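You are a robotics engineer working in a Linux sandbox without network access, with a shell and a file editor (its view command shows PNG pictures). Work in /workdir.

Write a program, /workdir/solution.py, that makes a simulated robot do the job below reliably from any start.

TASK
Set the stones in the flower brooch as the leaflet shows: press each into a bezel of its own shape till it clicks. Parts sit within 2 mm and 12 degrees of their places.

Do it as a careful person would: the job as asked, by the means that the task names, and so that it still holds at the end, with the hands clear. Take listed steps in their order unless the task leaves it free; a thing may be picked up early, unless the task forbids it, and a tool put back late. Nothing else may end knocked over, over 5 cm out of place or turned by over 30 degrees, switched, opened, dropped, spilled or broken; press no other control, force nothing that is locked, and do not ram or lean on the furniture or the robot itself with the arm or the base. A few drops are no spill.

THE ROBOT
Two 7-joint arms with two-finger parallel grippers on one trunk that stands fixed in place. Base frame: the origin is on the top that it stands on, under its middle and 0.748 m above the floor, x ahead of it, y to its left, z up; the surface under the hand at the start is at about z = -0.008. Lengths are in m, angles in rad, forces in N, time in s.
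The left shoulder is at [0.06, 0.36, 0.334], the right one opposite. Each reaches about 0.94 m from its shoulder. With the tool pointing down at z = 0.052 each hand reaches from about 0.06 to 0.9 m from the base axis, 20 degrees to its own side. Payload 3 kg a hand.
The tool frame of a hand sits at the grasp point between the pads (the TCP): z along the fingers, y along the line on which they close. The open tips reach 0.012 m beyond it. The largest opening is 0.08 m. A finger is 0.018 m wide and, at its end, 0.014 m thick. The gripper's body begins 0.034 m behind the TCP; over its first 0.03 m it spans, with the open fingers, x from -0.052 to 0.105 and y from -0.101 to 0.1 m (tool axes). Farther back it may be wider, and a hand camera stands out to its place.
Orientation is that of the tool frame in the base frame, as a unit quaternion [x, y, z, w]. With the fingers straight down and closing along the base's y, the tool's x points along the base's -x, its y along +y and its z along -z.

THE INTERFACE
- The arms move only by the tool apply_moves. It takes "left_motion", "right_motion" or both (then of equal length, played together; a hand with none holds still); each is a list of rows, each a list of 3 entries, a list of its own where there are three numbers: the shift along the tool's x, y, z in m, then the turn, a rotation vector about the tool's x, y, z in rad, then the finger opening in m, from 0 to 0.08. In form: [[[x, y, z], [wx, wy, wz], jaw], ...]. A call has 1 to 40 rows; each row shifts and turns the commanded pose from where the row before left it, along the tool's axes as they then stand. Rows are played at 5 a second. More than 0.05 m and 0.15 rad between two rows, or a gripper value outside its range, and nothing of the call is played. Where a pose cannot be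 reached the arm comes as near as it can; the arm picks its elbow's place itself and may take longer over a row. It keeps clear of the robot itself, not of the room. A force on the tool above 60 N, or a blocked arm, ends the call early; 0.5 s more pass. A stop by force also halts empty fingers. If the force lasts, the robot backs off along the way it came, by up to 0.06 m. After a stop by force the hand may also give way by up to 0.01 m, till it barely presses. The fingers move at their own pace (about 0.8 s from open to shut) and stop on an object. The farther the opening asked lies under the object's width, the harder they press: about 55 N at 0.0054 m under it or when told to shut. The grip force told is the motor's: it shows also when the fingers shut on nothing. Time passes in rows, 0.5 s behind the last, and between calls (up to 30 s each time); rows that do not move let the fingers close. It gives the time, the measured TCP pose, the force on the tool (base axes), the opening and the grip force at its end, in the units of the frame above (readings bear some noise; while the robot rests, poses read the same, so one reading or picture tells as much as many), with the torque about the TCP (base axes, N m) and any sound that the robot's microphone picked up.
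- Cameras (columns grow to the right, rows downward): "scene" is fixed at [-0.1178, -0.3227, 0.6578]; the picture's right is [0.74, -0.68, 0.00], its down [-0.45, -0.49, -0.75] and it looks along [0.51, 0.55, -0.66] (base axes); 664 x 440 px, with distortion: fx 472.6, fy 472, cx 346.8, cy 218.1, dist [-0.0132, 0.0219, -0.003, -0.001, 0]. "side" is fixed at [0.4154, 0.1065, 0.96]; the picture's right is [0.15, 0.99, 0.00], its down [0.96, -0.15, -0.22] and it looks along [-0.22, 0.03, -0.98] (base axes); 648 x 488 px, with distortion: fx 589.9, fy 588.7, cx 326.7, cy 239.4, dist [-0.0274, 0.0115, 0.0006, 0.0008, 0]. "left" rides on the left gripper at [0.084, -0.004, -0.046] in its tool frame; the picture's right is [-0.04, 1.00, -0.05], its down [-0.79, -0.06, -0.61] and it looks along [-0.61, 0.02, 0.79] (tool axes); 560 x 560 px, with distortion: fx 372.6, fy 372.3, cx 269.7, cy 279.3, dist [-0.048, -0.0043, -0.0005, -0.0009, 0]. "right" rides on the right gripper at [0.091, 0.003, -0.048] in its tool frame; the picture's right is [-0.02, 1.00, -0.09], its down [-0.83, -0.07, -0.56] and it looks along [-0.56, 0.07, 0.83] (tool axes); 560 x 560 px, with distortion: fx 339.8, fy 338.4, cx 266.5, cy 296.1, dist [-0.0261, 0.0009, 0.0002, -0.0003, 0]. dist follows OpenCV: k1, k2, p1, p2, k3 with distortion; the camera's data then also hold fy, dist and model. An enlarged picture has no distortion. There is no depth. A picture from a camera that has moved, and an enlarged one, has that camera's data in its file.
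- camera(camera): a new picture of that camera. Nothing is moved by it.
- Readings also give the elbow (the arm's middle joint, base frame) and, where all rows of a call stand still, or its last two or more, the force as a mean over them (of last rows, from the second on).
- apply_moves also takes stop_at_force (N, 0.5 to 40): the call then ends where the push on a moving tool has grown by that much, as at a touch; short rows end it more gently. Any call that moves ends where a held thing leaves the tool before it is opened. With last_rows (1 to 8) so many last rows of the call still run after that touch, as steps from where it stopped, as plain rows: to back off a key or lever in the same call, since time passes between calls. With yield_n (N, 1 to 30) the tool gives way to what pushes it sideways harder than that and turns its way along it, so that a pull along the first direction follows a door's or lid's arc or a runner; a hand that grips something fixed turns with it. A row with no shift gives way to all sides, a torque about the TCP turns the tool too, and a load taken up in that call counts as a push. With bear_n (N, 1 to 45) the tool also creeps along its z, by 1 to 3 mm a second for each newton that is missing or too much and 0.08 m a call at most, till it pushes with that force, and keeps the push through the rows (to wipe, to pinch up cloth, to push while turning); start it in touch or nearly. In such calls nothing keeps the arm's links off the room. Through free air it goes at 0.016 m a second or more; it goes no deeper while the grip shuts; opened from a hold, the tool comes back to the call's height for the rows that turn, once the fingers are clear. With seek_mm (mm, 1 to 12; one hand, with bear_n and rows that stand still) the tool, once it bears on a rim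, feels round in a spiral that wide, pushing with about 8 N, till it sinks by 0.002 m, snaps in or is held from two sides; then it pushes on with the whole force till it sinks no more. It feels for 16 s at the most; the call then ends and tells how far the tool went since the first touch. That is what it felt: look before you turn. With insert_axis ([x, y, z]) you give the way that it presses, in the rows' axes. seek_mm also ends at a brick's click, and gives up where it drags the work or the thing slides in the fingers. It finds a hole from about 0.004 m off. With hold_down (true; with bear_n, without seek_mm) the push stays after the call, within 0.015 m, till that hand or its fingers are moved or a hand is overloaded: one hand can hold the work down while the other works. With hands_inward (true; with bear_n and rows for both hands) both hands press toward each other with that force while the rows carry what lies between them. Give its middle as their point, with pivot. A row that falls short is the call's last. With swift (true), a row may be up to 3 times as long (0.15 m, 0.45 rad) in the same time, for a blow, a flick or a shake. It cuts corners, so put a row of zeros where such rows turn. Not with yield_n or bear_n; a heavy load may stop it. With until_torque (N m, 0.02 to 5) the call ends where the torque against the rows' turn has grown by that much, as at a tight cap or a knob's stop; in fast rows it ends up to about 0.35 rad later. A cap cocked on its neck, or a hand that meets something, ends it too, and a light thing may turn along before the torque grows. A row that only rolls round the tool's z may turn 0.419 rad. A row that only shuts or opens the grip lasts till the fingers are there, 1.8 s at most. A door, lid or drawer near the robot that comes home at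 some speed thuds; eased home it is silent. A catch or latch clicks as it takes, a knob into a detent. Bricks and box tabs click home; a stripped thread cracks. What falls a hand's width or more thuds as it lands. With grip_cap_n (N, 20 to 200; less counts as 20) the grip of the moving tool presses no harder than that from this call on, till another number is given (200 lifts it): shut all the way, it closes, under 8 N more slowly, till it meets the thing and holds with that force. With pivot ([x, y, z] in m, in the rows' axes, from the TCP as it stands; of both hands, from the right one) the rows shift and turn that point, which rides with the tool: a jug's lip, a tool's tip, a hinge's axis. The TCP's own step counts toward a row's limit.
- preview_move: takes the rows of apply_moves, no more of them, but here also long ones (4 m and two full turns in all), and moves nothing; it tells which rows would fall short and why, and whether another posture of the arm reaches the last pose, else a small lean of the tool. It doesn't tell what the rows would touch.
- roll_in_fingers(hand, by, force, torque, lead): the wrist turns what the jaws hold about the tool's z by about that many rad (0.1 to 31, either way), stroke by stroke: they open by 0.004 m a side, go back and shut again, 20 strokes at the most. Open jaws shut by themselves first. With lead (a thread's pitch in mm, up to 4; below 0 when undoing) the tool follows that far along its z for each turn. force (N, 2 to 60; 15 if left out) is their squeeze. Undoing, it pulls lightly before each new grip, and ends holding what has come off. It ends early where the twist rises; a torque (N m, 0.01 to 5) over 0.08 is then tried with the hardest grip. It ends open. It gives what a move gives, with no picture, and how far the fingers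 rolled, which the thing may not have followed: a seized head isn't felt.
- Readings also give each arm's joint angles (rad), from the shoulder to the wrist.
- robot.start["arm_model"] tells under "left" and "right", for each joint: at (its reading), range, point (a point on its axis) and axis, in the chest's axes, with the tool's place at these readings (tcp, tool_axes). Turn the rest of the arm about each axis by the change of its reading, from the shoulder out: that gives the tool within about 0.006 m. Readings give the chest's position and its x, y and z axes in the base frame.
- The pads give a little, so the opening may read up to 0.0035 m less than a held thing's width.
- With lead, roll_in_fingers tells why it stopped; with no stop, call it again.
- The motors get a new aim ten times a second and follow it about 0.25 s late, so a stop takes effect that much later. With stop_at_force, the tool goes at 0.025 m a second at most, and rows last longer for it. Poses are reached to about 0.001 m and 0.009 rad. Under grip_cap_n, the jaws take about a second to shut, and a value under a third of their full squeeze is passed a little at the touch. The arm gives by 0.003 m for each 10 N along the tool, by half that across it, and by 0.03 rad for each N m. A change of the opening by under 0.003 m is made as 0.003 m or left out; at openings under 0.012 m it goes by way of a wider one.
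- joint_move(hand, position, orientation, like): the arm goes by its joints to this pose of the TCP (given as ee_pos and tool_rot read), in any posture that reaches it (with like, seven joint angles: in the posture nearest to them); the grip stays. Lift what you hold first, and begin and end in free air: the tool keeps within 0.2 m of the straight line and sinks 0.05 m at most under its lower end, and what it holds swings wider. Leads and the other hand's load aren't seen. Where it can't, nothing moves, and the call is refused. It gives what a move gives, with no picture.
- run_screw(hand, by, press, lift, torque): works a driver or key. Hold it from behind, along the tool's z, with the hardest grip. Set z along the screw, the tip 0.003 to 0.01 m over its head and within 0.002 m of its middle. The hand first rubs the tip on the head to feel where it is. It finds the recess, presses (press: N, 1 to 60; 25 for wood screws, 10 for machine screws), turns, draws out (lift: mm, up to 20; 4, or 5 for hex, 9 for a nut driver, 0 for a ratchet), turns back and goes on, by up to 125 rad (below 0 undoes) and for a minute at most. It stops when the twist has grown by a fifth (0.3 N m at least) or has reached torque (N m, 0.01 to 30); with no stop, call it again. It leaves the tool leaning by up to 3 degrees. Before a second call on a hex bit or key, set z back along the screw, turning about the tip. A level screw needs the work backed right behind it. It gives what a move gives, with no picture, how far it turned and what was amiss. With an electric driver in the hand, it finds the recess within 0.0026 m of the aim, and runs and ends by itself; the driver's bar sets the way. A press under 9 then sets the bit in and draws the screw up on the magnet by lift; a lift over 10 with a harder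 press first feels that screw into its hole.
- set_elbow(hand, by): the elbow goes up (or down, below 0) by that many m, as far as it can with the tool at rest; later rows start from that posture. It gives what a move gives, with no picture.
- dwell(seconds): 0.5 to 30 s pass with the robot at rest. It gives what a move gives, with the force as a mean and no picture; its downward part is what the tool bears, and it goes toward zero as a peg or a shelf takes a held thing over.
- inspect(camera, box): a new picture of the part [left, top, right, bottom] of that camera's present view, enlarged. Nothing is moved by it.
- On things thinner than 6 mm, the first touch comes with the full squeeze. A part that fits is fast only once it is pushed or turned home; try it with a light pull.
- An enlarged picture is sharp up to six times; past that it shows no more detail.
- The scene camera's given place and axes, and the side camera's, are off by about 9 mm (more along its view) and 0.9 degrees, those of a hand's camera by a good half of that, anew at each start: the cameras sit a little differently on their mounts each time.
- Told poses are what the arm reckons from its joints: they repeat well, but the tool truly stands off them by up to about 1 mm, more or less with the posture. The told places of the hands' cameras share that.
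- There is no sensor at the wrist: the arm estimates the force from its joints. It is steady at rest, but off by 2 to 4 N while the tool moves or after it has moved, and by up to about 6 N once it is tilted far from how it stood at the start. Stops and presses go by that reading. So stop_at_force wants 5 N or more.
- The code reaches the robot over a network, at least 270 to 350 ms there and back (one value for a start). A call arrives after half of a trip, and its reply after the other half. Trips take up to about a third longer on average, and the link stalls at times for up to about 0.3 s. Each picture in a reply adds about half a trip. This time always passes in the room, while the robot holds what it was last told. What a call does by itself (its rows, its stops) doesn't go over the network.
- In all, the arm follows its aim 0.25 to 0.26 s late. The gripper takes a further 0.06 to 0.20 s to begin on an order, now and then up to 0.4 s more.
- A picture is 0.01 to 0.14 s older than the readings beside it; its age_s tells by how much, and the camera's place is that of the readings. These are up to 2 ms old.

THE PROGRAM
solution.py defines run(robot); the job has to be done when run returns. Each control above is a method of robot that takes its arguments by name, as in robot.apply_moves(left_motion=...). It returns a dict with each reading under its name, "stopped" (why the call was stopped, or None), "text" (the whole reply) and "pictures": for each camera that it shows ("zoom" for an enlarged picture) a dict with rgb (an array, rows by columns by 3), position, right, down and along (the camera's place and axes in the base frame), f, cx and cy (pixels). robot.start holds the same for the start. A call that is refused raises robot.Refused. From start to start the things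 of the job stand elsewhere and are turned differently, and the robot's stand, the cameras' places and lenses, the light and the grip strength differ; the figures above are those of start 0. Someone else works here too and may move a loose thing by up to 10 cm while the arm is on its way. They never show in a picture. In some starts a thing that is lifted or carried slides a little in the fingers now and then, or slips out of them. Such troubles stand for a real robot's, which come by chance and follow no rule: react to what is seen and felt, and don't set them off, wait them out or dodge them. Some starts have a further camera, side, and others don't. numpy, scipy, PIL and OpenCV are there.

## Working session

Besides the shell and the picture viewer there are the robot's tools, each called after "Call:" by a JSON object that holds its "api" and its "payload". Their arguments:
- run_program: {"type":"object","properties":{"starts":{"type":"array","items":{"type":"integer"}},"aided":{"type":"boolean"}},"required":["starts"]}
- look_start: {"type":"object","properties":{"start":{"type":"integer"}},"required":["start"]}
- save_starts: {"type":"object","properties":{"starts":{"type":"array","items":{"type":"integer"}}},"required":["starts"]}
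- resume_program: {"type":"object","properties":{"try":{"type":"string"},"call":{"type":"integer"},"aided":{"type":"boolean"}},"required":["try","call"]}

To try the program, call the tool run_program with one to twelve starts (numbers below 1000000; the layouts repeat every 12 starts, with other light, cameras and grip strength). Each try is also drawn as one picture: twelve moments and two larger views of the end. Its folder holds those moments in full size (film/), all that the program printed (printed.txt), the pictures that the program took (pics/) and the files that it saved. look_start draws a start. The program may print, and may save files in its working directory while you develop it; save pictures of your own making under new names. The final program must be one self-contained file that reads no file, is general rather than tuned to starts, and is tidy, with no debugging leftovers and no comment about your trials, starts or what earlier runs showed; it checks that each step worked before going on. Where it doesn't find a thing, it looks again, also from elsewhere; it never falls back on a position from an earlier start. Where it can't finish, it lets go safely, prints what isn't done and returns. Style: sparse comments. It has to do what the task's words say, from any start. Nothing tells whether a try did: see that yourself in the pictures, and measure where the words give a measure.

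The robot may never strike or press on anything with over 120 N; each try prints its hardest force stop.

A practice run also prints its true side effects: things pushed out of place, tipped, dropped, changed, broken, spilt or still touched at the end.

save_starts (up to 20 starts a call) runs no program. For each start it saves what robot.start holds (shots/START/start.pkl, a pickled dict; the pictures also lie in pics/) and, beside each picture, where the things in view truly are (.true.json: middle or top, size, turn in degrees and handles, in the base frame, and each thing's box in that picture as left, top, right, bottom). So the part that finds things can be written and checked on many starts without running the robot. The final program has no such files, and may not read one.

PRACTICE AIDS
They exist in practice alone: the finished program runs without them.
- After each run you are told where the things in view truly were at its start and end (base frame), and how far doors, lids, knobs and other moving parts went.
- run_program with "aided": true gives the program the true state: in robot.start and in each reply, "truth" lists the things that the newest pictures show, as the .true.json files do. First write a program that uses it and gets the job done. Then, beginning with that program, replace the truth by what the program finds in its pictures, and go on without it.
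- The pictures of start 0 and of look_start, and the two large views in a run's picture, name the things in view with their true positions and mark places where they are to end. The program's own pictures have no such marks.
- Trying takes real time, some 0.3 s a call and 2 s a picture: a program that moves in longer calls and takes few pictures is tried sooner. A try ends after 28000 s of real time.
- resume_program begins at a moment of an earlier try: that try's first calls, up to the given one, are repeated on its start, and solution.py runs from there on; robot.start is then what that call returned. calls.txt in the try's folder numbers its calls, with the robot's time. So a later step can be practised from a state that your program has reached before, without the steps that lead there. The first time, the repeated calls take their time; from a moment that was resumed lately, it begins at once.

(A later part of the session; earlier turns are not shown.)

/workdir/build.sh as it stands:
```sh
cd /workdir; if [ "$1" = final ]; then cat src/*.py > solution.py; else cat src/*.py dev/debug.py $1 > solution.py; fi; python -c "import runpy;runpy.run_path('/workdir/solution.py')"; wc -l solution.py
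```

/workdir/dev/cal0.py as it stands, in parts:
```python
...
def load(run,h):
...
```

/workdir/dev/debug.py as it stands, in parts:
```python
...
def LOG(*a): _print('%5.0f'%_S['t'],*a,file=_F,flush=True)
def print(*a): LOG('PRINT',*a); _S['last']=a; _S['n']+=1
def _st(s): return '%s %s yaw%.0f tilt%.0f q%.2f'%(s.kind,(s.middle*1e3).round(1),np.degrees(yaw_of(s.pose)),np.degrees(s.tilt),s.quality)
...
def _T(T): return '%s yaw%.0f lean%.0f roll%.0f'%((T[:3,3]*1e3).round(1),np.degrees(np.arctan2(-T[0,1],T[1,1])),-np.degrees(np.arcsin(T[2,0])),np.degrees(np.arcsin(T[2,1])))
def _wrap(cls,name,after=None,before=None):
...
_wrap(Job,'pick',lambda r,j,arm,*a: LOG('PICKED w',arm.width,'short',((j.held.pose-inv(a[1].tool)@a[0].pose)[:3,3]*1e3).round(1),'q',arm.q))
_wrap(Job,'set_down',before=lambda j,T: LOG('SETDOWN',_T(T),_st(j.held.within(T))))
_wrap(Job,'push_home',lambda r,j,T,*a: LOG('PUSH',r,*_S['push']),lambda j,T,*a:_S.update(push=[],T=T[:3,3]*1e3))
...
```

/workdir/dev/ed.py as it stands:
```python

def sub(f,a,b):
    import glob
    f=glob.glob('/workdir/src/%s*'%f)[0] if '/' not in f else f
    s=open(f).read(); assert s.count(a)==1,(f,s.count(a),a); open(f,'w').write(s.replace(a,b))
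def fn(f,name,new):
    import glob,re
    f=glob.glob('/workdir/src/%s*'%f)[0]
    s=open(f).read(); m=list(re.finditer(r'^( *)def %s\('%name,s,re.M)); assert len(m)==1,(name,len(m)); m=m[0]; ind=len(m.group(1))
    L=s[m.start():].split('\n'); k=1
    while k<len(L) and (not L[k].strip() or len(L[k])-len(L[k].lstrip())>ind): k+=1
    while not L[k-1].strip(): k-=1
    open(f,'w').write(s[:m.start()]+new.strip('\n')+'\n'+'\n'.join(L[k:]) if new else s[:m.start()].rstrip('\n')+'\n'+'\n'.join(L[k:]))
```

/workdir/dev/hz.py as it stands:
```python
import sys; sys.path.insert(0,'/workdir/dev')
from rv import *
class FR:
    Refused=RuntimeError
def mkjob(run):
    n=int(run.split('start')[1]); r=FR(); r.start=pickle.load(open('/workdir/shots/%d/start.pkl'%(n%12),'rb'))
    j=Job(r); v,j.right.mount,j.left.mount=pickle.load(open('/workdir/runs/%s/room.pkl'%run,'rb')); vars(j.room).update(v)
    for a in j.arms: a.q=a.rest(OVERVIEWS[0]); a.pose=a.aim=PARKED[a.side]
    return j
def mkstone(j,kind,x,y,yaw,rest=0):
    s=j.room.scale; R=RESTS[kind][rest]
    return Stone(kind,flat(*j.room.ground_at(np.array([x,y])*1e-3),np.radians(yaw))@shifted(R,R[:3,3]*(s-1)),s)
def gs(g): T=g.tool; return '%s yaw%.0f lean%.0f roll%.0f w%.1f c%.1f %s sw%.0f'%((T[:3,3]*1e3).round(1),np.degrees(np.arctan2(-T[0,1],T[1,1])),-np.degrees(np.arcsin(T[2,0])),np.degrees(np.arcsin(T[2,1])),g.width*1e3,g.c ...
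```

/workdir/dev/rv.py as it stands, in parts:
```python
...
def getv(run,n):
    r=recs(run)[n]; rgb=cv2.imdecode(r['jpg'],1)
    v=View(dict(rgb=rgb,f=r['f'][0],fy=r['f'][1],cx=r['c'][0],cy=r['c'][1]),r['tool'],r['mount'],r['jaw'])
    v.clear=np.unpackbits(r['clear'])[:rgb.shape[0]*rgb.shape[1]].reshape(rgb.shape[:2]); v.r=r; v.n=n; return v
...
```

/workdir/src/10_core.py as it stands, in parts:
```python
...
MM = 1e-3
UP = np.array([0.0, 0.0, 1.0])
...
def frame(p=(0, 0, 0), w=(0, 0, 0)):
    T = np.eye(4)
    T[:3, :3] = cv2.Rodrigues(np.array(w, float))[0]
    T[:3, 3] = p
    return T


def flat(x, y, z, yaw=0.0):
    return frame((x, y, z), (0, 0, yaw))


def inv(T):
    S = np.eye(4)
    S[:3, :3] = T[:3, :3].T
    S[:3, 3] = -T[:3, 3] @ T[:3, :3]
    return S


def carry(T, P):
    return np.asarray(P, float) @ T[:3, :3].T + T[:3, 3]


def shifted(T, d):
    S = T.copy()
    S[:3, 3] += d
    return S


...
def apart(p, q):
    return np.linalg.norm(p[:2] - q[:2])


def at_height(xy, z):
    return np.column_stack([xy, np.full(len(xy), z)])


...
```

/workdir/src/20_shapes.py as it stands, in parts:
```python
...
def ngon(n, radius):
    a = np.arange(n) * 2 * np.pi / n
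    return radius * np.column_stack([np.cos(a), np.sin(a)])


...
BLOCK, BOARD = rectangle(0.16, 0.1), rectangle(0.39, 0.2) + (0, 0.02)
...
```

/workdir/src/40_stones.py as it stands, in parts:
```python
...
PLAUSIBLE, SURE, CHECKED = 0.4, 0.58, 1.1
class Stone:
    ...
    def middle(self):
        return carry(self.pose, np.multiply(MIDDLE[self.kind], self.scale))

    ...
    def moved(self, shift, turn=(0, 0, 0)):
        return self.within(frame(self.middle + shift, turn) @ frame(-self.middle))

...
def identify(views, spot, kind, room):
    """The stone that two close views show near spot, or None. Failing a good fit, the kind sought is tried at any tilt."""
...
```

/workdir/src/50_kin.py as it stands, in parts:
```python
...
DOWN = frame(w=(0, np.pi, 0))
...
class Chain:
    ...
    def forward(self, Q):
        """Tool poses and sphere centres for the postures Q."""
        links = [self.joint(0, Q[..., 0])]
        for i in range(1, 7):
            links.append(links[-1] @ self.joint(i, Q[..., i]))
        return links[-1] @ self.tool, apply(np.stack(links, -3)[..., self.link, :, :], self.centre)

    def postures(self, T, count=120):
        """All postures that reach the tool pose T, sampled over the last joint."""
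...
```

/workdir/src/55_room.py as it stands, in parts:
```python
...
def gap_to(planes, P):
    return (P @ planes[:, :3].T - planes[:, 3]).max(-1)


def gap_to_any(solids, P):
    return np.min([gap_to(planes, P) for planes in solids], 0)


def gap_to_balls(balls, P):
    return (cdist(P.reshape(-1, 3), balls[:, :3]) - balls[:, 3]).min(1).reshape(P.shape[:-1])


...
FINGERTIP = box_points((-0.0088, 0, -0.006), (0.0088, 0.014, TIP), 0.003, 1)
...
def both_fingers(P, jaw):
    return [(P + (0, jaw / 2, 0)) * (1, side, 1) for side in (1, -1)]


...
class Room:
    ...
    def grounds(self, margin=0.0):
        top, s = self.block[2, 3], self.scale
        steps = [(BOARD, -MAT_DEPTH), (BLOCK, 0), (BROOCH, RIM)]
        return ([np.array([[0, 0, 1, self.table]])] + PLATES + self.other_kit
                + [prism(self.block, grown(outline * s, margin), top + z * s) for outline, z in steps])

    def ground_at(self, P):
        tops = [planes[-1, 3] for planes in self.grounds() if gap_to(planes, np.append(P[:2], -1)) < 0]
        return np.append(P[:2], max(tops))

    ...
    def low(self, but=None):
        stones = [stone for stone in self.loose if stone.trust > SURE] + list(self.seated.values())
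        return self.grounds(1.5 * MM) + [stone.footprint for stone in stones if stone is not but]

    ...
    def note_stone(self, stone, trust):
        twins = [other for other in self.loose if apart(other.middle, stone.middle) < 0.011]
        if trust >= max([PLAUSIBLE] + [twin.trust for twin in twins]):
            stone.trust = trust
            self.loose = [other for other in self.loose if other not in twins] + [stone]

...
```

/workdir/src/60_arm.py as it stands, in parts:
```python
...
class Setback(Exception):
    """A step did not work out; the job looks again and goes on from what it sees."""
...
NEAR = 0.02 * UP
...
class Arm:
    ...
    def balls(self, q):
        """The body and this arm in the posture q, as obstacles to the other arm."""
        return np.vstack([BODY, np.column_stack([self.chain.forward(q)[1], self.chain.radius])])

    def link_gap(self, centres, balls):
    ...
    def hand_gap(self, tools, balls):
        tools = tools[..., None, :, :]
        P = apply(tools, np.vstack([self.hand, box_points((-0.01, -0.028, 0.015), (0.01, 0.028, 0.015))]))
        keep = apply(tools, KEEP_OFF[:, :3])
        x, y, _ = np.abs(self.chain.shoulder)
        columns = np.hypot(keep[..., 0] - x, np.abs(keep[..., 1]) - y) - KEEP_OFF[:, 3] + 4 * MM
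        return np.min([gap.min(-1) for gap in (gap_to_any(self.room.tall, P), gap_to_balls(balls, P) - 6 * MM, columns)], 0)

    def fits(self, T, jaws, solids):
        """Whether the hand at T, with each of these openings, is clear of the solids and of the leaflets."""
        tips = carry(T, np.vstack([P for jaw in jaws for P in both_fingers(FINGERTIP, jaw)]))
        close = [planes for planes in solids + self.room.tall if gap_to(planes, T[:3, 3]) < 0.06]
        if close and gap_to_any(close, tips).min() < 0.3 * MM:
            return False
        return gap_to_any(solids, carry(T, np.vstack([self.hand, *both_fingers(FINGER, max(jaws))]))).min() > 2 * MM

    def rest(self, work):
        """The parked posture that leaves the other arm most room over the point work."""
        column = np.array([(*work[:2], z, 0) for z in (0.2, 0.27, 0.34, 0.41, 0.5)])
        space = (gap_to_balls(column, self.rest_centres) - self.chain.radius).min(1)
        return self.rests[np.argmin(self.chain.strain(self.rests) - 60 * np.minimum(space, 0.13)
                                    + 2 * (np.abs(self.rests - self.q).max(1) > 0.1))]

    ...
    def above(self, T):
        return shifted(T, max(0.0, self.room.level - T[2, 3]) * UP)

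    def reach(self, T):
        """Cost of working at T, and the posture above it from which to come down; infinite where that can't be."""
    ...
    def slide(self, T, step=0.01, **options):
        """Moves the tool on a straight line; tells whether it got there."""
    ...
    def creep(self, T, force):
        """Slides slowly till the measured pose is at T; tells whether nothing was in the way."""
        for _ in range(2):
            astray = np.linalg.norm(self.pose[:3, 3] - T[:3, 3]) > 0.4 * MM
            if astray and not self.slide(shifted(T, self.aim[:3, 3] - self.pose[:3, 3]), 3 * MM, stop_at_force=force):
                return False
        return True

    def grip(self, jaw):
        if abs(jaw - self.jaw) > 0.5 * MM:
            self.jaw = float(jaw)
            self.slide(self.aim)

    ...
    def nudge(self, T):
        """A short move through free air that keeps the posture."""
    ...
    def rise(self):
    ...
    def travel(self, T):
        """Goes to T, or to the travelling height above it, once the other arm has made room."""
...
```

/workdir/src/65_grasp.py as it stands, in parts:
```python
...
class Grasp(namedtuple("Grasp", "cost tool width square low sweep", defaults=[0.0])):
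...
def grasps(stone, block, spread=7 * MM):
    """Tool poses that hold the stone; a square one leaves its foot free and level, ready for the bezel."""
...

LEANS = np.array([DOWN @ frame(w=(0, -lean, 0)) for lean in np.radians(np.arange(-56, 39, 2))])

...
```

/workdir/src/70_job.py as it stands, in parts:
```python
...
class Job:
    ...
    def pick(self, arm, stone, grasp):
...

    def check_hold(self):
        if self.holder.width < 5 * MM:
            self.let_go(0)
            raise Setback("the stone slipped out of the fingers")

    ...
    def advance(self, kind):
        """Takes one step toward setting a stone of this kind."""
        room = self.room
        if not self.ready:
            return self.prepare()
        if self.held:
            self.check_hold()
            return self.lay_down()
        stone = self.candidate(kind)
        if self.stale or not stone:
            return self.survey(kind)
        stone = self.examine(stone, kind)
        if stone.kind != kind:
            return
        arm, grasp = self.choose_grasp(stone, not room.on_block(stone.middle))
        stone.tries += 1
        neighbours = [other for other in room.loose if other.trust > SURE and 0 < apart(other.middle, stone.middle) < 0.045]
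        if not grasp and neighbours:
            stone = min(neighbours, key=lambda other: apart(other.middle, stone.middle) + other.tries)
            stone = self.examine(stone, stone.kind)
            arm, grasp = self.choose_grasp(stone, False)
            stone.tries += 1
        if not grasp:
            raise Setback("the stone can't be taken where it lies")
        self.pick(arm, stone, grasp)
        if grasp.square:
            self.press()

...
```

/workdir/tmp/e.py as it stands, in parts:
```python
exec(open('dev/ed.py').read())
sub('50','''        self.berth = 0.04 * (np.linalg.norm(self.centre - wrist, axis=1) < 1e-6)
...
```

```bash
cd /workdir && sh dev/sm 027; sh dev/lg 027_start71 | grep -n "" | sed -n 40,75p
```

```text
== 60 refused 0 relays 5 pushfail 0 surveys 2 stops 0: 1 all stones are set; 1 petal: no stone shows where one was expected; 1 petal: the stone is no longer under the hand;
== 61 refused 0 relays 4 pushfail 0 surveys 1 stops 0: 1 all stones are set;
== 62 refused 0 relays 1 pushfail 0 surveys 1 stops 0: 1 all stones are set;
== 63 refused 0 relays 2 pushfail 0 surveys 2 stops 0: 1 all stones are set; 1 petal: no stone shows where one was expected;
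== 64 refused 0 relays 3 pushfail 0 surveys 1 stops 0: 1 all stones are set;
== 65 refused 0 relays 7 pushfail 0 surveys 2 stops 0: 1 all stones are set; 1 petal: no stone shows where one was expected; 1 petal: the stone is no longer under the hand;
== 66 refused 0 relays 3 pushfail 0 surveys 2 stops 0: 1 all stones are set; 1 petal: no stone shows where one was expected; 1 petal: the stone is no longer under the hand;
== 67 refused 0 relays 2 pushfail 0 surveys 1 stops 0: 1 all stones are set;
== 68 refused 0 relays 2 pushfail 0 surveys 1 stops 0: 1 all stones are set;
== 69 refused 0 relays 7 pushfail 0 surveys 1 stops 0: 1 all stones are set;
== 70 refused 0 relays 4 pushfail 0 surveys 1 stops 0: 1 all stones are set;
== 71 refused 0 relays 3 pushfail 0 surveys 1 stops 0: 1 not set: petal, leaf, leaf, bud, bud; 40 petal: the stone can't be taken where it lies;
40: 289 GRASP ('right', '[72.1 57.7 11.7] yaw60 lean-50 roll-0', 'w23.3', False, 'c1.6 sw0') cpu1.0
41: 303 fit pick v64 petal [69. 53.3 1.6] yaw-15 tilt0 q0.97 d(tool) [ 0.2 -0.8 -0.4] | TRUE [70. 53. 2.] -15.0 0
42: 310 PICKED w 0.022 short [0.2 0. 0.3]
43: 310 SETDOWN [296.8 -69.8 26. ] yaw40 lean-48 roll0 petal [291.7 -72.4 15.3] yaw-35 tilt2 q0.00
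44: 329 ident v65 petal [291.3 -72.8 15. ] yaw-36 tilt0 q0.95 | TRUE [292. -73. 15.] -35.0 0
45: 329 EXAMINED petal [291.3 -72.8 15. ] yaw-36 tilt0 q0.95
46: 329 GRASP ('right', '[288.3 -70.6 25.8] yaw144 lean-0 roll0', 'w15.4', True, 'c0.0 sw0') cpu0.2
47: 337 fit pick v67 petal [291.5 -72.7 14.8] yaw-36 tilt0 q0.85 d(tool) [ 0.1 -0.2 0.2] | TRUE [292. -73. 15.] -35.0 0
48: 345 PICKED w 0.0139 short [-0.2 0. -0.3]
49: 349 fit in_fingers v69 petal [210.3 107.4 44.8] yaw-5 tilt2 q0.71 d(tool) [0.6 0.1 0.2] | TRUE [211. 107. 45.] -5.0 0
50: 349 fit in_fingers v69 petal [209.5 107.6 44.2] yaw-5 tilt1 q0.83 d(tool) [-0.8 -0.1 0.5] | TRUE [211. 107. 45.] -5.0 0
51: 360 PUSH True [ 0 -1 1][-0.6 -0.3 4.6] [ 0 -1 1][0.4 0.1 4.8] [0 0 1][0.4 0.4 1.4]! [ 0 -1 11][-0.1 0.3 1.1] [ 0 -1 16][-0. 0.1 0.2] snap [ 0 -1 1][-0.3 -0.3 0.2]
52: 373 ident v70 petal [282. 240.1 14.9] yaw29 tilt0 q0.98 | TRUE [283. 241. 15.] 29.0 0
53: 373 EXAMINED petal [282. 240.1 14.9] yaw29 tilt0 q0.98
54: 373 GRASP ('right', '[278.8 238.2 25.7] yaw29 lean-0 roll0', 'w15.4', True, 'c0.0 sw0') cpu0.1
55: 380 fit pick v72 petal [281.7 240. 15.1] yaw29 tilt0 q0.81 d(tool) [ 0.3 0.1 -0.2] | TRUE [283. 241. 15.] 29.0 0
56: 388 PICKED w 0.0139 short [-0.4 0. -0.1]
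57: 391 fit in_fingers v74 petal [226.9 78.4 44.6] yaw66 tilt0 q0.58 d(tool) [ 0.1 -0. 0. ] | TRUE [228. 80. 44.] 67.0 0
58: 391 fit in_fingers v74 petal [226.9 78.5 44.5] yaw66 tilt0 q0.64 d(tool) [-0.1 -0. 0.1] | TRUE [228. 80. 44.] 67.0 0
59: 401 PUSH True [ 0 -2 0][-0.2 -0.1 5.2] [ 0 -2 0][0.1 0.4 1.8]! [ 0 -2 11][0.1 0.3 1.6] [ 0 -4 16][-0.2 -0.2 0.5] snap [-1 -2 0][-0.7 -0.3 0.6]
60: 413 ident v75 petal [113.8 198.6 3.6] yaw-74 tilt90 q0.80 | TRUE [114. 197. 2.] -74.0 90
61: 413 EXAMINED petal [113.8 198.6 3.6] yaw-74 tilt90 q0.80
62: 413 GRASP None cpu5.3
63: 413 PRINT petal: the stone can't be taken where it lies
64: 434 ident v77 petal [113.9 198.6 3.4] yaw-74 tilt90 q0.85 | TRUE [114. 197. 2.] -74.0 90
65: 434 EXAMINED petal [113.9 198.6 3.4] yaw-74 tilt90 q0.85
66: 434 GRASP None cpu6.4
67: 434 PRINT petal: the stone can't be taken where it lies
68: 457 ident v79 petal [114. 198.6 3.2] yaw-75 tilt89 q0.70 | TRUE [114. 197. 2.] -74.0 90
69: 457 EXAMINED petal [114. 198.6 3.2] yaw-75 tilt89 q0.70
70: 457 GRASP None cpu5.4
71: 457 PRINT petal: the stone can't be taken where it lies
72: 492 ident v81 petal [113.8 198.7 3.2] yaw-75 tilt89 q0.74 | TRUE [114. 197. 2.] -74.0 90
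73: 492 EXAMINED petal [113.8 198.7 3.2] yaw-75 tilt89 q0.74
74: 492 GRASP None cpu5.8
75: 492 PRINT petal: the stone can't be taken where it lies
```

```bash
cd /workdir && for r in runs/0[12]*_start11 runs/*_start35 runs/*_start59; do echo $r; grep -A4 "EXAMINED petal \[11[2-6]\.[0-9 ] 19" $r/log.txt | grep "EXAM\|GRASP\|PICKED\|PRINT" | cut -c1-150 | tail -3; done; cat src/20_shapes.py | sed -n 1,71p
```

```text
runs/014_start11
runs/016_start11
runs/019_start11
runs/020_start11
runs/021_start11
runs/022_start11
runs/023_start11
runs/024_start11
runs/025_start11
runs/008_start35
runs/026_start59
  382 EXAMINED petal [112.2 193.    3.1] yaw-91 tilt90 q0.77
  382 GRASP ('right', '[111.  168.   11.3] yaw-1 lean-20 roll-0', 'w23.2', False, 'c2.4 sw-24') cpu1.7
  404 PICKED w 0.0218 short [  0.2 -24.   -0.6] q [0.96 0.49 0.44 2.23 0.27 0.55 1.13]


# ---------------------------------------------------------------- the kit's shapes (at scale 1)

def mirrored(half):
    half = np.array(half, float) * MM
    return np.vstack([half, (half[1:-1] * [1, -1])[::-1]])


def ngon(n, radius):
    a = np.arange(n) * 2 * np.pi / n
    return radius * np.column_stack([np.cos(a), np.sin(a)])


def outward(outline):
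    return unit(np.roll(outline, -1, 0) - outline)[:, ::-1] * [1, -1]


def grown(outline, by):
    n = outward(outline)
    m = np.roll(n, 1, 0)
    return outline + by * (n + m) / (1 + (n * m).sum(1))[:, None]


OUTLINE = {
    "pearl": ngon(32, 7.5 * MM),
    "petal": mirrored([(11.12, 0), (4.6, 4.6), (-2.36, 7.09), (-6.84, 6.88), (-9.95, 4.44), (-11.12, 0)]),
    "leaf": mirrored([(12.5, 0), (7.97, 4.02), (2.79, 6.11), (-2.79, 6.11), (-7.97, 4.02), (-12.5, 0)]),
    "bud": ngon(12, 6.5 * MM),
}


def solid(kind):
    o = OUTLINE[kind]
    rings = [(grown(o, -0.5 * MM), 0), (o, 0.55)]
    if kind == "pearl":
        rings += [(o * np.cos(a), 6.75 + 6.25 * np.sin(a)) for a in np.linspace(0, 1.4, 8)]
    else:
        c = o.mean(0)
        rings += [(o, 7.35), (c + 0.795 * ((o + np.roll(o, -1, 0)) / 2 - c), 9.3), (c + 0.53 * (o - c), 10.3)]
    return np.vstack([at_height(ring, z * MM) for ring, z in rings])


SOLID = {kind: solid(kind) for kind in OUTLINE}
MIDDLE = {"pearl": (0, 0, 5.6 * MM), "petal": (-1.2 * MM, 0, 4.6 * MM), "leaf": (0, 0, 4.6 * MM), "bud": (0, 0, 4.6 * MM)}


def resting(kind, tilt, side=0):
    """Pose, over the spot under its middle, of a stone that is tipped by tilt toward its direction side (degrees)."""
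    T = frame(w=(0, np.radians(tilt), 0)) @ flat(0, 0, 0, -np.radians(side))
    return shifted(T, -np.append(carry(T, MIDDLE[kind])[:2], carry(T, SOLID[kind])[:, 2].min()))


RESTS = {kind: [resting(kind, *way) for way in [(0,), (180,), *ways]] for kind, ways in {
    "pearl": [(95,), (120,), (145,), (166,)],
    "petal": [(90, 70), (90, -70), (90, 93), (90, -93)],
    "leaf": [(90, 90)],
    "bud": [(90, 15)]}.items()}
SYMMETRY = {"pearl": 24, "petal": 1, "leaf": 2, "bud": 12}
TUMBLED = {kind: [resting(kind, tilt, side) for tilt in (15, 35, 55, 75, 105, 125, 145, 165)
                  for side in range(0, 360 // SYMMETRY[kind], 60 if tilt in (15, 165) else 30)] for kind in RESTS}

# In the leaflet's order: kind, x, y and turn, in the frame of the top of the block that carries the brooch.
BEZELS = ([("pearl", -24 * MM, 0, 0)]
          + [("petal", (-24 - 25.1 * np.cos(a)) * MM, -25.1 * np.sin(a) * MM, a) for a in np.radians([0, 72, 144, 216, 288])]
          + [("leaf", 31 * MM, side * 17.5 * MM, side * np.radians(50)) for side in (1, -1)]
          + [("bud", 56 * MM, side * 13 * MM, 0) for side in (1, -1)])
FLOOR, RIM = 2.0 * MM, 4.5 * MM
BLOCK, BOARD = rectangle(0.16, 0.1), rectangle(0.39, 0.2) + (0, 0.02)
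MAT_DEPTH, TABLE_DEPTH = 13.5 * MM, 25.5 * MM
BROOCH = mirrored([(65, 0), (62, 20), (38, 30), (-35, 38), (-62, 6), (-63, 0)])grep: runs/008_start35/log.txt: No such file or directory
```

```bash
cd /workdir && cat dev/rv.py | head -40; cat > tmp/t2.py <<'E'
exec(open('dev/hz.py').read())
run='027_start71'; j=mkjob(run)
vs=[getv(run,75),getv(run,76)]
s=identify(vs,np.array([.114,.198,j.room.table]),'petal',j.room); print(s.middle,s.pose, s.bottom, j.room.scale)
pickle.dump((s.pose),open('tmp/s71.pkl','wb'))
solids=j.room.low()
from collections import defaultdict
for arm in j.arms:
    b=arm.other.balls(arm.other.rest(s.middle)); D=defaultdict(list)
    for g in grasps(s,j.room.block,.014):
        yaw=round(np.degrees(np.arctan2(-g.tool[0,1],g.tool[1,1])))
        hg=min(arm.hand_gap(g.tool,b),arm.hand_gap(arm.above(g.tool),b))
        if hg>0:
            f=arm.fits(g.tool,g.jaws,solids)
            if f:
                Q=arm.chain.postures(g.tool); lg=arm.link_gap(arm.chain.forward(Q)[1],b).max() if len(Q) else -1
                D[yaw].append((min(lg,hg),gs(g)[18:],'hg%.0f lg%.0f'%(hg*1e3,lg*1e3)))
    for y in sorted(D): print(arm.side,len(D[y]),*max(D[y])[1:])
E
python tmp/t2.py
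```

```text
import sys,pickle,glob,time
for f in sorted(glob.glob('/workdir/src/*.py')): exec(compile(open(f).read(),f,'exec'))
np.set_printoptions(precision=2,suppress=True,linewidth=220)
_C={}
def recs(run):
    if run not in _C: _C.clear(); _C[run]=pickle.load(open('/workdir/runs/%s/views.pkl'%run,'rb'))
    return _C[run]
def getv(run,n):
    r=recs(run)[n]; rgb=cv2.imdecode(r['jpg'],1)
    v=View(dict(rgb=rgb,f=r['f'][0],fy=r['f'][1],cx=r['c'][0],cy=r['c'][1]),r['tool'],r['mount'],r['jaw'])
    v.clear=np.unpackbits(r['clear'])[:rgb.shape[0]*rgb.shape[1]].reshape(rgb.shape[:2]); v.r=r; v.n=n; return v
def dots(im,uv,col=(255,0,0)):
    for p in uv: cv2.circle(im,tuple(np.clip(p*16,-1e5,1e5).astype(int)),14,col,-1,cv2.LINE_AA,4)
    return im
def sdraw(im,v,st,col=(255,0,0),step=.0012):
    T=inv(v.cam)@st.pose; return dots(im,v.pixels(carry(T,st.silhouette(T,v,step)[0])),col)
def txt(im,s,y=14,sc=.45): cv2.putText(im,s,(2,y),0,sc,(0,0,0),3); cv2.putText(im,s,(2,y),0,sc,(255,255,255),1); return im
def kind_of(t): return [k for k in OUTLINE if k in t['name']][0]
def tstones(tr): return [t for t in tr if 'stone' in t['name'] or 'brooch pearl' in t['name']]
def show(ims,cols=4,size=320,labels=None,out='/workdir/tmp/a.png'):
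    ims=[cv2.resize(i,(size,size*i.shape[0]//i.shape[1]),interpolation=cv2.INTER_AREA) for i in ims]
    if labels: [txt(i,str(l)) for i,l in zip(ims,labels)]
    while len(ims)%cols: ims.append(0*ims[0])
    cv2.imwrite(out,np.vstack([np.hstack(ims[i:i+cols]) for i in range(0,len(ims),cols)])[...,::-1])
if __name__=='__main__':
    ns=[int(a) for a in sys.argv[2:]]; show([getv(sys.argv[1],n).rgb for n in ns],min(4,len(ns)),320 if len(ns)>3 else 420,ns)
[0.11 0.2  0.  ] [[ 0.25  0.09 -0.96  0.12]
 [-0.9  -0.33 -0.27  0.2 ]
 [-0.34  0.94 -0.    0.  ]
 [ 0.    0.    0.    1.  ]] -0.003251584856862968 1.084970125511663
```

```bash
cd /workdir && sed -n '/^class Stone/,/^def tinted_spot/p' src/40_stones.py; cat src/10_core.py | sed -n 1,96p
```

```text
class Stone:
    def __init__(self, kind, pose, scale):
        self.kind, self.pose, self.scale = kind, pose, scale
        self.quality, self.trust, self.tries = 0.0, 0.0, 0

    @cached_property
    def middle(self):
        return carry(self.pose, np.multiply(MIDDLE[self.kind], self.scale))

    @cached_property
    def corners(self):
        return carry(self.pose, SOLID[self.kind] * self.scale)

    @cached_property
    def footprint(self):
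        return prism(np.eye(4), grown(hull_of(self.corners), 1.5 * MM), self.corners[:, 2].max())

    @property
    def bottom(self):
        return self.corners[:, 2].min()

    @property
    def tilt(self):
        return np.arccos(np.clip(self.pose[2, 2], -1, 1))

    @property
    def merit(self):
        """The quality of the fit, marked down for a stone on its side, which any corner resembles."""
        return self.quality - 0.04 * (self.tilt > 0.1) - 0.13 * (np.sin(self.tilt) > 0.1)

    def within(self, T):
        return Stone(self.kind, T @ self.pose, self.scale)

    def moved(self, shift, turn=(0, 0, 0)):
        return self.within(frame(self.middle + shift, turn) @ frame(-self.middle))

    def silhouette(self, T, view, step=0.6 * MM):
        P = SOLID[self.kind] * self.scale
        hull = cv2.convexHull(view.pixels(carry(T, P)).astype(np.float32), returnPoints=False)[:, 0]
        A, B = P[hull], P[np.roll(hull, -1)]
        if self.kind == "pearl" and unit(T[:3, 3]) @ T[:3, 2] > 0.25:
            base = np.arange(len(OUTLINE["pearl"]))
            inner = base[~np.isin(base, hull) & ~np.isin(base + len(base), hull)]
            A, B = np.vstack([A, P[inner]]), np.vstack([B, P[(inner + 1) % len(base)]])
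        return along_edges(A, B, step)

    def match(self, views, matchers):
        """How well the silhouette fits nearby, and where the stone's middle is then."""
        middle, scores, rays = self.middle, [], []
        for view, matcher in zip(views, matchers):
            T = inv(view.cam) @ shifted(self.pose, middle - self.middle)
            score, shift = matcher.best(*view.edges(T, *self.silhouette(T, view, MM)))
            middle = view.on_plane(view.project(middle) + shift, middle[2])
            scores.append(score)
            rays += [view.eye, unit(middle - view.eye)]
        return np.mean(scores), crossing(*rays)[0] if len(views) == 2 else middle

    def fitted(self, views, sigma, reach, axes=np.eye(3)):
        """The stone moved so that its silhouette lies on the views' edges; sigma is its freedom along and about axes."""
        def at(x):
            return self.moved(axes @ x[:3], axes @ x[3:6])

        def place(x, view):
            return inv(view.cam) @ shifted(at(x).pose, x[6:] * (views.index(view) - (len(views) - 1) / 2))

        reach *= views[0].px_per_m(self.middle)
        reaches = ([reach] if reach > 20 else []) + list(np.geomspace(np.clip(reach, 3, 9), 2, 4))
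        x, share = fit_edges(views, self.silhouette, place, list(sigma) + [0.5 * MM] * 3, reaches)
        stone = at(x)
        stone.quality = share
        return stone


def recognise(views, spot, radius, scale, rests=RESTS):
    """Stones that could be lying within radius of the ground point spot, the likeliest first."""
    matchers = [Matcher(view, 0.4 * MM * view.px_per_m(spot), r * view.px_per_m(spot)) for view, r in zip(views, (radius, 8 * MM))]
    guesses = []
    for kind in rests:
        for rest in rests[kind]:
            span = 2 * np.pi / (SYMMETRY[kind] if abs(rest[2, 2]) > 0.999 else 1)
            stones = [Stone(kind, flat(*spot, yaw) @ shifted(rest, rest[:3, 3] * (scale - 1)), scale)
                      for yaw in np.arange(0, span - 0.01, np.radians(15 if kind == "pearl" else 7.5))]
            scores, middles = zip(*(stone.match(views, matchers) for stone in stones))
            for i in np.flatnonzero(scores >= np.maximum(np.roll(scores, 1), np.roll(scores, -1))):
                guesses.append((scores[i] * (1.15 if rest[2, 2] > 0.999 else 1), stones[i], middles[i]))
    found = []
    for _, stone, middle in sorted(guesses, key=lambda guess: -guess[0]):
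        if len(found) < 16 and sum(other.kind == stone.kind for other in found) < 7:
            rise = MM if len(views) == 2 else 0.3 * MM
            lean = 0.015 if abs(stone.pose[2, 2]) > 0.999 else 0.08
            found.append(stone.moved(middle - stone.middle).fitted(views, [MM, MM, rise, lean, lean, 0.1], 0.6 * MM))
    return sorted(found, key=lambda stone: -stone.merit)


def identify(views, spot, kind, room):
    """The stone that two close views show near spot, or None. Failing a good fit, the kind sought is tried at any tilt."""
    def best():
        return max(filter(room.admits, guesses), default=None,
                   key=lambda stone: stone.merit - min(0.2, 0.05 * (room.hover(stone) / MM) ** 2))

    guesses = recognise(views, spot, 0.017, room.scale)
    if not best() or best().quality < 0.72:
        for stone in guesses[:6] + recognise(views, spot, 0.017, room.scale, {kind: TUMBLED[kind]}):
            for _ in range(3):
                stone = stone.fitted(views, [MM, MM, MM, 0.2, 0.2, 0.2], 1.2 * MM)
            stone.quality -= 0.05
            guesses.append(stone)
    return best()


def in_fingers(stone, view):
    """The held stone as the hand's camera shows it; it may have slid between the pads."""
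    stone = stone.fitted([view], [4 * MM, 0.3 * MM, 0.15 * MM, 0.01, 0.05, 0.02], 6 * MM, view.tool[:3, :3])
    return stone.fitted([view], [3 * MM, 0.3 * MM, 2 * MM, 0.005, 0.02, 0.01], 0.6 * MM, view.tool[:3, :3])


def specks(view, z):
    """Stone-sized spots that differ from the ground round them, in colour or by a rim: (strength, pixel)."""
    cell = MM * view.px_per_m(view.on_plane(view.size / 2, z))
    shrink = 1 / max(1.0, cell)
    mm = cell * shrink
    small = cv2.resize(view.img, None, fx=shrink, fy=shrink, interpolation=cv2.INTER_AREA)
    tone = np.log(small + 20) @ np.array([[1, -1, 0], [0.5, 0.5, -1], [0.1, 0.1, 0.1]], np.float32).T
    tone = np.clip((tone - (tone.max((0, 1)) + tone.min((0, 1))) / 2) * 250 + 128, 0, 255)
    odd = np.linalg.norm(blur(tone - cv2.medianBlur(tone.round().astype(np.uint8), 2 * int(15 * mm) + 1), mm), axis=2)
    rim = cv2.resize(np.linalg.norm(blur(view.field[..., :2], 1), axis=2), small.shape[1::-1], interpolation=cv2.INTER_AREA)
    signal = blur(np.log1p(odd / 4) + 2 * rim, 4.5 * mm)
    xx, yy, xy = (cv2.Sobel(signal, -1, *order) * 5 * mm * mm for order in ((2, 0), (0, 2), (1, 1)))
    peak = -(xx + yy) / 2 - np.hypot((xx - yy) / 2, xy)
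    rows, cols = np.nonzero((peak == cv2.dilate(peak, disc(6 * mm))) & (peak > 0.04))
    return [(peak[r, c], (np.array([c, r]) + 0.5) / shrink - 0.5) for r, c in zip(rows, cols)]


def tinted_spot(view, room, kind, tried):
from collections import deque, namedtuple
from contextlib import suppress
from functools import cached_property
from itertools import product

import cv2
import numpy as np
from scipy.spatial.distance import cdist
from scipy.spatial.transform import Rotation as Rot

MM = 1e-3
UP = np.array([0.0, 0.0, 1.0])


# ---------------------------------------------------------------- frames

def unit(v):
    v = np.asarray(v, float)
    return v / (np.linalg.norm(v, axis=-1, keepdims=True) + 1e-12)


def dot(a, b):
    return (a * b).sum(-1)


def wrap(a, period=2 * np.pi):
    return (a + period / 2) % period - period / 2


def frame(p=(0, 0, 0), w=(0, 0, 0)):
    T = np.eye(4)
    T[:3, :3] = cv2.Rodrigues(np.array(w, float))[0]
    T[:3, 3] = p
    return T


def flat(x, y, z, yaw=0.0):
    return frame((x, y, z), (0, 0, yaw))


def inv(T):
    S = np.eye(4)
    S[:3, :3] = T[:3, :3].T
    S[:3, 3] = -T[:3, 3] @ T[:3, :3]
    return S


def carry(T, P):
    return np.asarray(P, float) @ T[:3, :3].T + T[:3, 3]


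def shifted(T, d):
    S = T.copy()
    S[:3, 3] += d
    return S


def rotvec(T):
    return Rot.from_matrix(T[:3, :3]).as_rotvec()


def yaw_of(T):
    return np.arctan2(T[1, 0], T[0, 0])


def apart(p, q):
    return np.linalg.norm(p[:2] - q[:2])


def at_height(xy, z):
    return np.column_stack([xy, np.full(len(xy), z)])


def along_edges(A, B, step, trim=0.0):
    """Points spread along the segments A-B, and the segments' directions at them."""
    A, B = np.asarray(A, float), np.asarray(B, float)
    n = np.maximum(1, np.round(np.linalg.norm(B - A, axis=1) / step)).astype(int)
    i = np.repeat(np.arange(len(A)), n)
    t = trim + (1 - 2 * trim) * np.concatenate([(np.arange(k) + 0.5) / k for k in n])
    return A[i] + (B - A)[i] * t[:, None], unit(B - A)[i]


def along_loop(P, step, trim=0.0):
    return along_edges(P, np.roll(P, -1, 0), step, trim)


def rectangle(length, width):
    return np.array([[1, 1], [-1, 1], [-1, -1], [1, -1]]) * [length / 2, width / 2]


def crossing(p, u, q, v):
    """Where the rays from p along u and from q along v come nearest, and by how much they miss."""
    n = np.cross(u, v)
    t = dot(np.cross(q - p, v), n) / (dot(n, n) + 1e-12)
    miss = dot(q - p, unit(n))
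    return p + t[..., None] * u + miss[..., None] / 2 * unit(n), np.abs(miss)
```

```bash
cd /workdir && python - <<'E'
exec(open('dev/ed.py').read())
sub('65','''LEANS = np.array(''','''def shoves(stone, stroke):
    """Tool poses whose shut fingertips stand just behind the stone, ready to push it along stroke, with their cost."""
    ahead = flat(*stone.middle[:2], stone.bottom, np.arctan2(stroke[1], stroke[0]))
    behind = carry(inv(ahead), stone.corners)[:, 0].min() - 3 * MM
    for turn, lean in product(np.radians([0, 90, 180, 270]), np.radians([0, 15, -15, 28, -30, -45])):
        T = flat(0, 0, 0, turn) @ DOWN @ frame(w=(0, -lean, 0))
        tips = carry(T, np.vstack(both_fingers(FINGERTIP, 0)))
        if T[0, 2] < 0.3:
            yield 2 * abs(lean), ahead @ shifted(T, (behind - tips[:, 0].max(), -7 * MM * T[1, 2], 1.5 * MM - tips[:, 2].min()))


LEANS = np.array(''')
sub('70','''    def check_hold(self):''','''    def strokes(self, stone):
        """Free ways along which the stone can be pushed, with a cost that is low where it gains room."""
        room = self.room
        ground = room.ground_at(stone.middle)[2]
        raised = [planes for planes in room.low(but=stone) + room.tall if gap_to(planes, stone.middle - 9 * MM * UP) > 0]
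        balls = np.vstack([arm.balls(arm.rest(stone.middle)) for arm in self.arms])
        for stroke in at_height(ngon(24, 0.035), 0):
            path = stone.middle + np.outer(np.linspace(0, 1, 6), stroke)
            gaps, end = gap_to_any(raised, path), path[-1] + 0.06 * UP
            level = room.ground_at(end + 0.3 * stroke)[2] == ground and end[0] > min(0.05, stone.middle[0])
            if level and gaps.min() > min(0.012, gaps[0] - MM):
                headroom = min(0.15, gap_to_any(room.tall, end), gap_to_balls(balls, end))
                yield 30 * apart(end, room.block[:3, 3]) - 150 * (headroom + min(0.03, gaps[-1])), stroke

    def shove(self, stone):
        """Pushes a stone that no grasp reaches toward more room."""
        solids, best = self.room.low(but=stone), (np.inf, None, None, None)
        options = [(cost + more + 2 * (arm is self.left) + self.dice.uniform(0, 0.3 * stone.tries), arm, T, stroke)
                   for cost, stroke in self.strokes(stone) for more, T in shoves(stone, stroke) for arm in self.arms]
        for cost, arm, T, stroke in sorted(options, key=lambda option: option[0]):
            poses = [shifted(T, part * stroke) for part in (0, 0.5, 1)]
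            if cost + 0.7 < best[0] and all(arm.fits(pose, [0], solids) for pose in poses):
                best = min(best, (cost + max(arm.reach(pose)[0] for pose in poses), arm, T, stroke), key=lambda option: option[0])
        _, arm, T, stroke = best
        if not arm:
            raise Setback("the stone can't be taken where it lies")
        arm.travel(T)
        arm.grip(0)
        arm.nudge(shifted(T, NEAR))
        if arm.creep(T, 8) and arm.slide(shifted(arm.aim, stroke), 3 * MM, stop_at_force=8):
            self.room.loose.remove(stone)
            pushed = stone.moved(0.85 * stroke)
            pushed.tries = stone.tries
            self.room.note_stone(pushed, CHECKED)
        arm.slide(shifted(arm.aim, 3 * MM * UP - 0.2 * stroke * ...))
        arm.rise()

    def check_hold(self):''')
E
```

```text
(no output)
```

```bash
cd /workdir && python - <<'E'
exec(open('dev/ed.py').read())
sub('70','''        arm.slide(shifted(arm.aim, 3 * MM * UP - 0.2 * stroke * ...))
''','')
sub('70','''        ground = room.ground_at(stone.middle)[2]
        raised = [planes for planes in room.low(but=stone) + room.tall if gap_to(planes, stone.middle - 9 * MM * UP) > 0]
''','''        ground = room.ground_at(stone.middle)
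        raised = [planes for planes in room.low(but=stone) + room.tall if gap_to(planes, ground - MM * UP) > 0]
''')
sub('70','[2] == ground and end[0]','[2] == ground[2] and end[0]')
sub('70','if not grasp and neighbours:','if not grasp and neighbours and stone.tries % 2:')
sub('70','''        if not grasp:
            raise Setback("the stone can't be taken where it lies")
        self.pick(''','''        if not grasp:
            return self.shove(stone)
        self.pick(''')
E
sh build.sh; cat > tmp/t2.py <<'E'
exec(open('dev/hz.py').read())
run='027_start71'; j=mkjob(run)
s=Stone('petal',pickle.load(open('tmp/s71.pkl','rb')),j.room.scale); j.room.loose=[s]
for c,st in j.strokes(s): print(round(c,1),st*1e3)
def tr(self,T): print(self.side,gs(Grasp(0,T,0,0,0)),self.reach(T)); raise Setback
Arm.travel=tr
t=time.time()
try: j.shove(s)
except Setback as e: print(e,time.time()-t)
E
python tmp/t2.py
```

```text
1802 solution.py
-4.4 [-9.06 33.81  0.  ]
-5.8 [-17.5   30.31   0.  ]
-7.3 [-24.75  24.75   0.  ]
-8.3 [-30.31  17.5    0.  ]
-9.5 [-33.81   9.06   0.  ]
-11.0 [-35.   0.   0.]
-12.5 [-33.81  -9.06   0.  ]
-14.1 [-30.31 -17.5    0.  ]
-15.5 [-24.75 -24.75   0.  ]
-16.8 [-17.5  -30.31   0.  ]
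-17.6 [ -9.06 -33.81   0.  ]
-17.1 [ -0. -35.   0.]
the stone can't be taken where it lies 0.1389608383178711
```

```bash
cd /workdir && cat >> tmp/t2.py <<'E'
print(j.room.table,s.bottom)
solids=j.room.low(but=s)
for c,st in list(j.strokes(s))[-4:]:
  for m,T in shoves(s,st):
    tips=carry(T,np.vstack(both_fingers(FINGERTIP,0)))
    b=j.left.balls(j.left.rest(s.middle))
    hg=j.right.hand_gap(T,b)
    if hg>0: print(st*1e3,gs(Grasp(0,T,0,0,0))[:40],[round(gap_to(p,tips).min()*1e3,1) for p in solids][:5],round(hg*1e3))
print(carry(j.room.block,at_height(BOARD*j.room.scale,0))*1e3, gap_to(j.room.grounds()[4],s.corners).min())
E
python tmp/t2.py | tail -n +13; python dev/rv.py 027_start71 75 76 77
```

```text
the stone can't be taken where it lies 0.13473129272460938
-0.0032938863340765887 -0.003251584856862968
[-24.75 -24.75   0.  ] [135.8 213.7  13. ] yaw-45 lean-45 roll0 [np.float64(1.5), np.float64(451.4), np.float64(21.0), np.float64(408.2), np.float64(-11.5)] 30
[-24.75 -24.75   0.  ] [132.3 217.2  10.2] yaw135 lean0 roll0 w [np.float64(1.5), np.float64(456.1), np.float64(21.7), np.float64(414.1), np.float64(-11.5)] 4
[-24.75 -24.75   0.  ] [133.6 215.9  12.1] yaw135 lean15 roll0  [np.float64(1.5), np.float64(453.9), np.float64(21.0), np.float64(411.3), np.float64(-11.5)] 23
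[-24.75 -24.75   0.  ] [134.7 214.9  13. ] yaw135 lean28 roll0  [np.float64(1.5), np.float64(452.5), np.float64(20.8), np.float64(409.5), np.float64(-11.5)] 39
[-17.5  -30.31   0.  ] [125.9 219.6  13. ] yaw-120 lean-30 roll [np.float64(1.5), np.float64(458.4), np.float64(16.6), np.float64(415.0), np.float64(-11.5)] 0
[-17.5  -30.31   0.  ] [125.8 219.4  13. ] yaw-120 lean-45 roll [np.float64(1.5), np.float64(458.4), np.float64(15.8), np.float64(415.0), np.float64(-11.5)] 10
[-17.5  -30.31   0.  ] [131.8 220.   13. ] yaw-30 lean-45 roll0 [np.float64(1.5), np.float64(457.7), np.float64(15.5), np.float64(414.0), np.float64(-11.5)] 20
[-17.5  -30.31   0.  ] [129.1 221.6  12.1] yaw150 lean15 roll0  [np.float64(1.5), np.float64(459.4), np.float64(15.5), np.float64(416.6), np.float64(-11.5)] 14
[-17.5  -30.31   0.  ] [130.4 220.8  13. ] yaw150 lean28 roll0  [np.float64(1.5), np.float64(458.4), np.float64(15.3), np.float64(415.1), np.float64(-11.5)] 28
[ -9.06 -33.81   0.  ] [120.2 222.7  13. ] yaw-105 lean-30 roll [np.float64(1.5), np.float64(463.8), np.float64(15.5), np.float64(420.7), np.float64(-10.7)] 0
[ -9.06 -33.81   0.  ] [120.2 222.6  13. ] yaw-105 lean-45 roll [np.float64(1.5), np.float64(463.8), np.float64(14.6), np.float64(420.7), np.float64(-11.5)] 20
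[ -9.06 -33.81   0.  ] [124.5 225.1  13. ] yaw-15 lean-30 roll0 [np.float64(1.5), np.float64(463.8), np.float64(12.9), np.float64(420.7), np.float64(-11.5)] 3
[ -9.06 -33.81   0.  ] [125.9 224.7  13. ] yaw-15 lean-45 roll0 [np.float64(1.5), np.float64(463.5), np.float64(13.0), np.float64(420.0), np.float64(-9.7)] 17
[ -9.06 -33.81   0.  ] [120.1 222.2  12.1] yaw75 lean15 roll0 w [np.float64(1.5), np.float64(463.8), np.float64(18.0), np.float64(420.7), np.float64(-10.0)] 8
[ -9.06 -33.81   0.  ] [120.2 222.7  13. ] yaw75 lean28 roll0 w [np.float64(1.5), np.float64(463.8), np.float64(15.7), np.float64(420.7), np.float64(-10.5)] 15
[ -9.06 -33.81   0.  ] [124.3 225.1  13. ] yaw165 lean28 roll0  [np.float64(1.5), np.float64(463.9), np.float64(12.9), np.float64(420.8), np.float64(-11.5)] 2
[ -0. -35.   0.] [113.8 223.4  13. ] yaw-90 lean-45 roll0 [np.float64(1.5), np.float64(468.0), np.float64(16.9), np.float64(425.7), np.float64(-7.5)] 13
[ -0. -35.   0.] [113.8 223.   12.1] yaw90 lean15 roll0 w [np.float64(1.5), np.float64(468.0), np.float64(20.4), np.float64(425.7), np.float64(-7.8)] 8
[ -0. -35.   0.] [113.8 223.6  13. ] yaw90 lean28 roll0 w [np.float64(1.5), np.float64(468.0), np.float64(18.0), np.float64(425.7), np.float64(-7.3)] 22
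[[ 417.3   -99.24   24.37]
 [ 324.72  313.64   24.37]
 [ 112.98  266.17   24.37]
 [ 205.56 -146.72   24.37]] 0.008409430596612671
```

View /workdir/tmp/a.png

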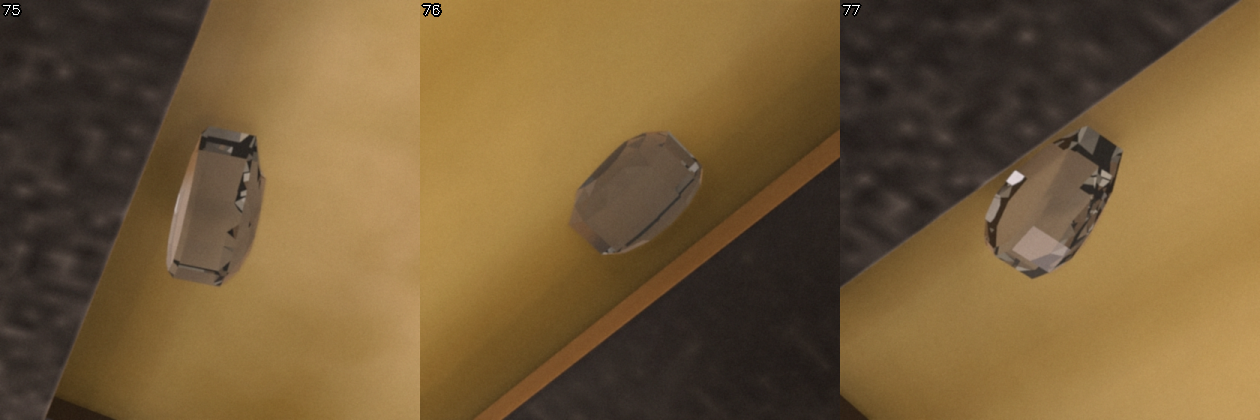

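```bash
cd /workdir && python - <<'E'
exec(open('dev/ed.py').read())
sub('70','for stroke in at_height(ngon(24, 0.035), 0):','for stroke in at_height(ngon(24, 0.035), 0) @ room.block[:3, :3].T:')
fn('65','shoves','''def shoves(stone, stroke):
    """Tool poses whose shut fingertips stand just behind the stone, ready to push it along stroke, with their cost."""
    ahead = flat(*stone.middle[:2], stone.bottom, np.arctan2(stroke[1], stroke[0]))
    behind = carry(inv(ahead), stone.corners)[:, 0].min() - 3 * MM
    for turn, lean, offset in product(np.radians([0, 90, 180, 270]), np.radians([0, 15, -15, 28, -30, -45]), (0, 5 * MM, -5 * MM)):
        T = flat(0, 0, 0, turn) @ DOWN @ frame(w=(0, -lean, 0))
        tips = carry(T, np.vstack(both_fingers(FINGERTIP, 0)))
        if T[0, 2] < 0.3:
            place = behind - tips[:, 0].max(), offset - 7 * MM * T[1, 2], 1.5 * MM - tips[:, 2].min()
            yield 2 * abs(lean) + 200 * abs(offset), ahead @ shifted(T, place)
''')
E
sh build.sh; head -9 tmp/t2.py > tmp/t4.py; python tmp/t4.py | tail -2; git -C /workdir status 2>/dev/null | head -1; sed -n '/^def shoves/,/^LEANS/p' src/65_grasp.py | tail -5
```

```text
1803 solution.py
right [103.7 220.8  12.1] yaw103 lean15 roll0 w0.0 c0.0 0 sw0 (np.float64(2.8031163991564405), array([ 1.26,  0.51,  0.21,  2.25, -0.06,  0.14, -0.3 ]))
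 0.3497602939605713
            place = behind - tips[:, 0].max(), offset - 7 * MM * T[1, 2], 1.5 * MM - tips[:, 2].min()
            yield 2 * abs(lean) + 200 * abs(offset), ahead @ shifted(T, place)


LEANS = np.array([DOWN @ frame(w=(0, -lean, 0)) for lean in np.radians(np.arange(-56, 39, 2))])
```

```bash
cd /workdir && python - <<'E'
s=open('dev/debug.py').read()
s=s.replace("_wrap(Job,'set_down'","_wrap(Job,'shove',lambda r,j,s: LOG('SHOVED',_st(s),*[_T(a.pose) for a in j.arms]))\n_wrap(Job,'set_down'")
open('dev/debug.py','w').write(s)
E
sed -i 's/pushfail/shoves $(grep -c SHOVED $d\/log.txt) pushfail/' dev/sm; sh build.sh
```

```text
1804 solution.py
```

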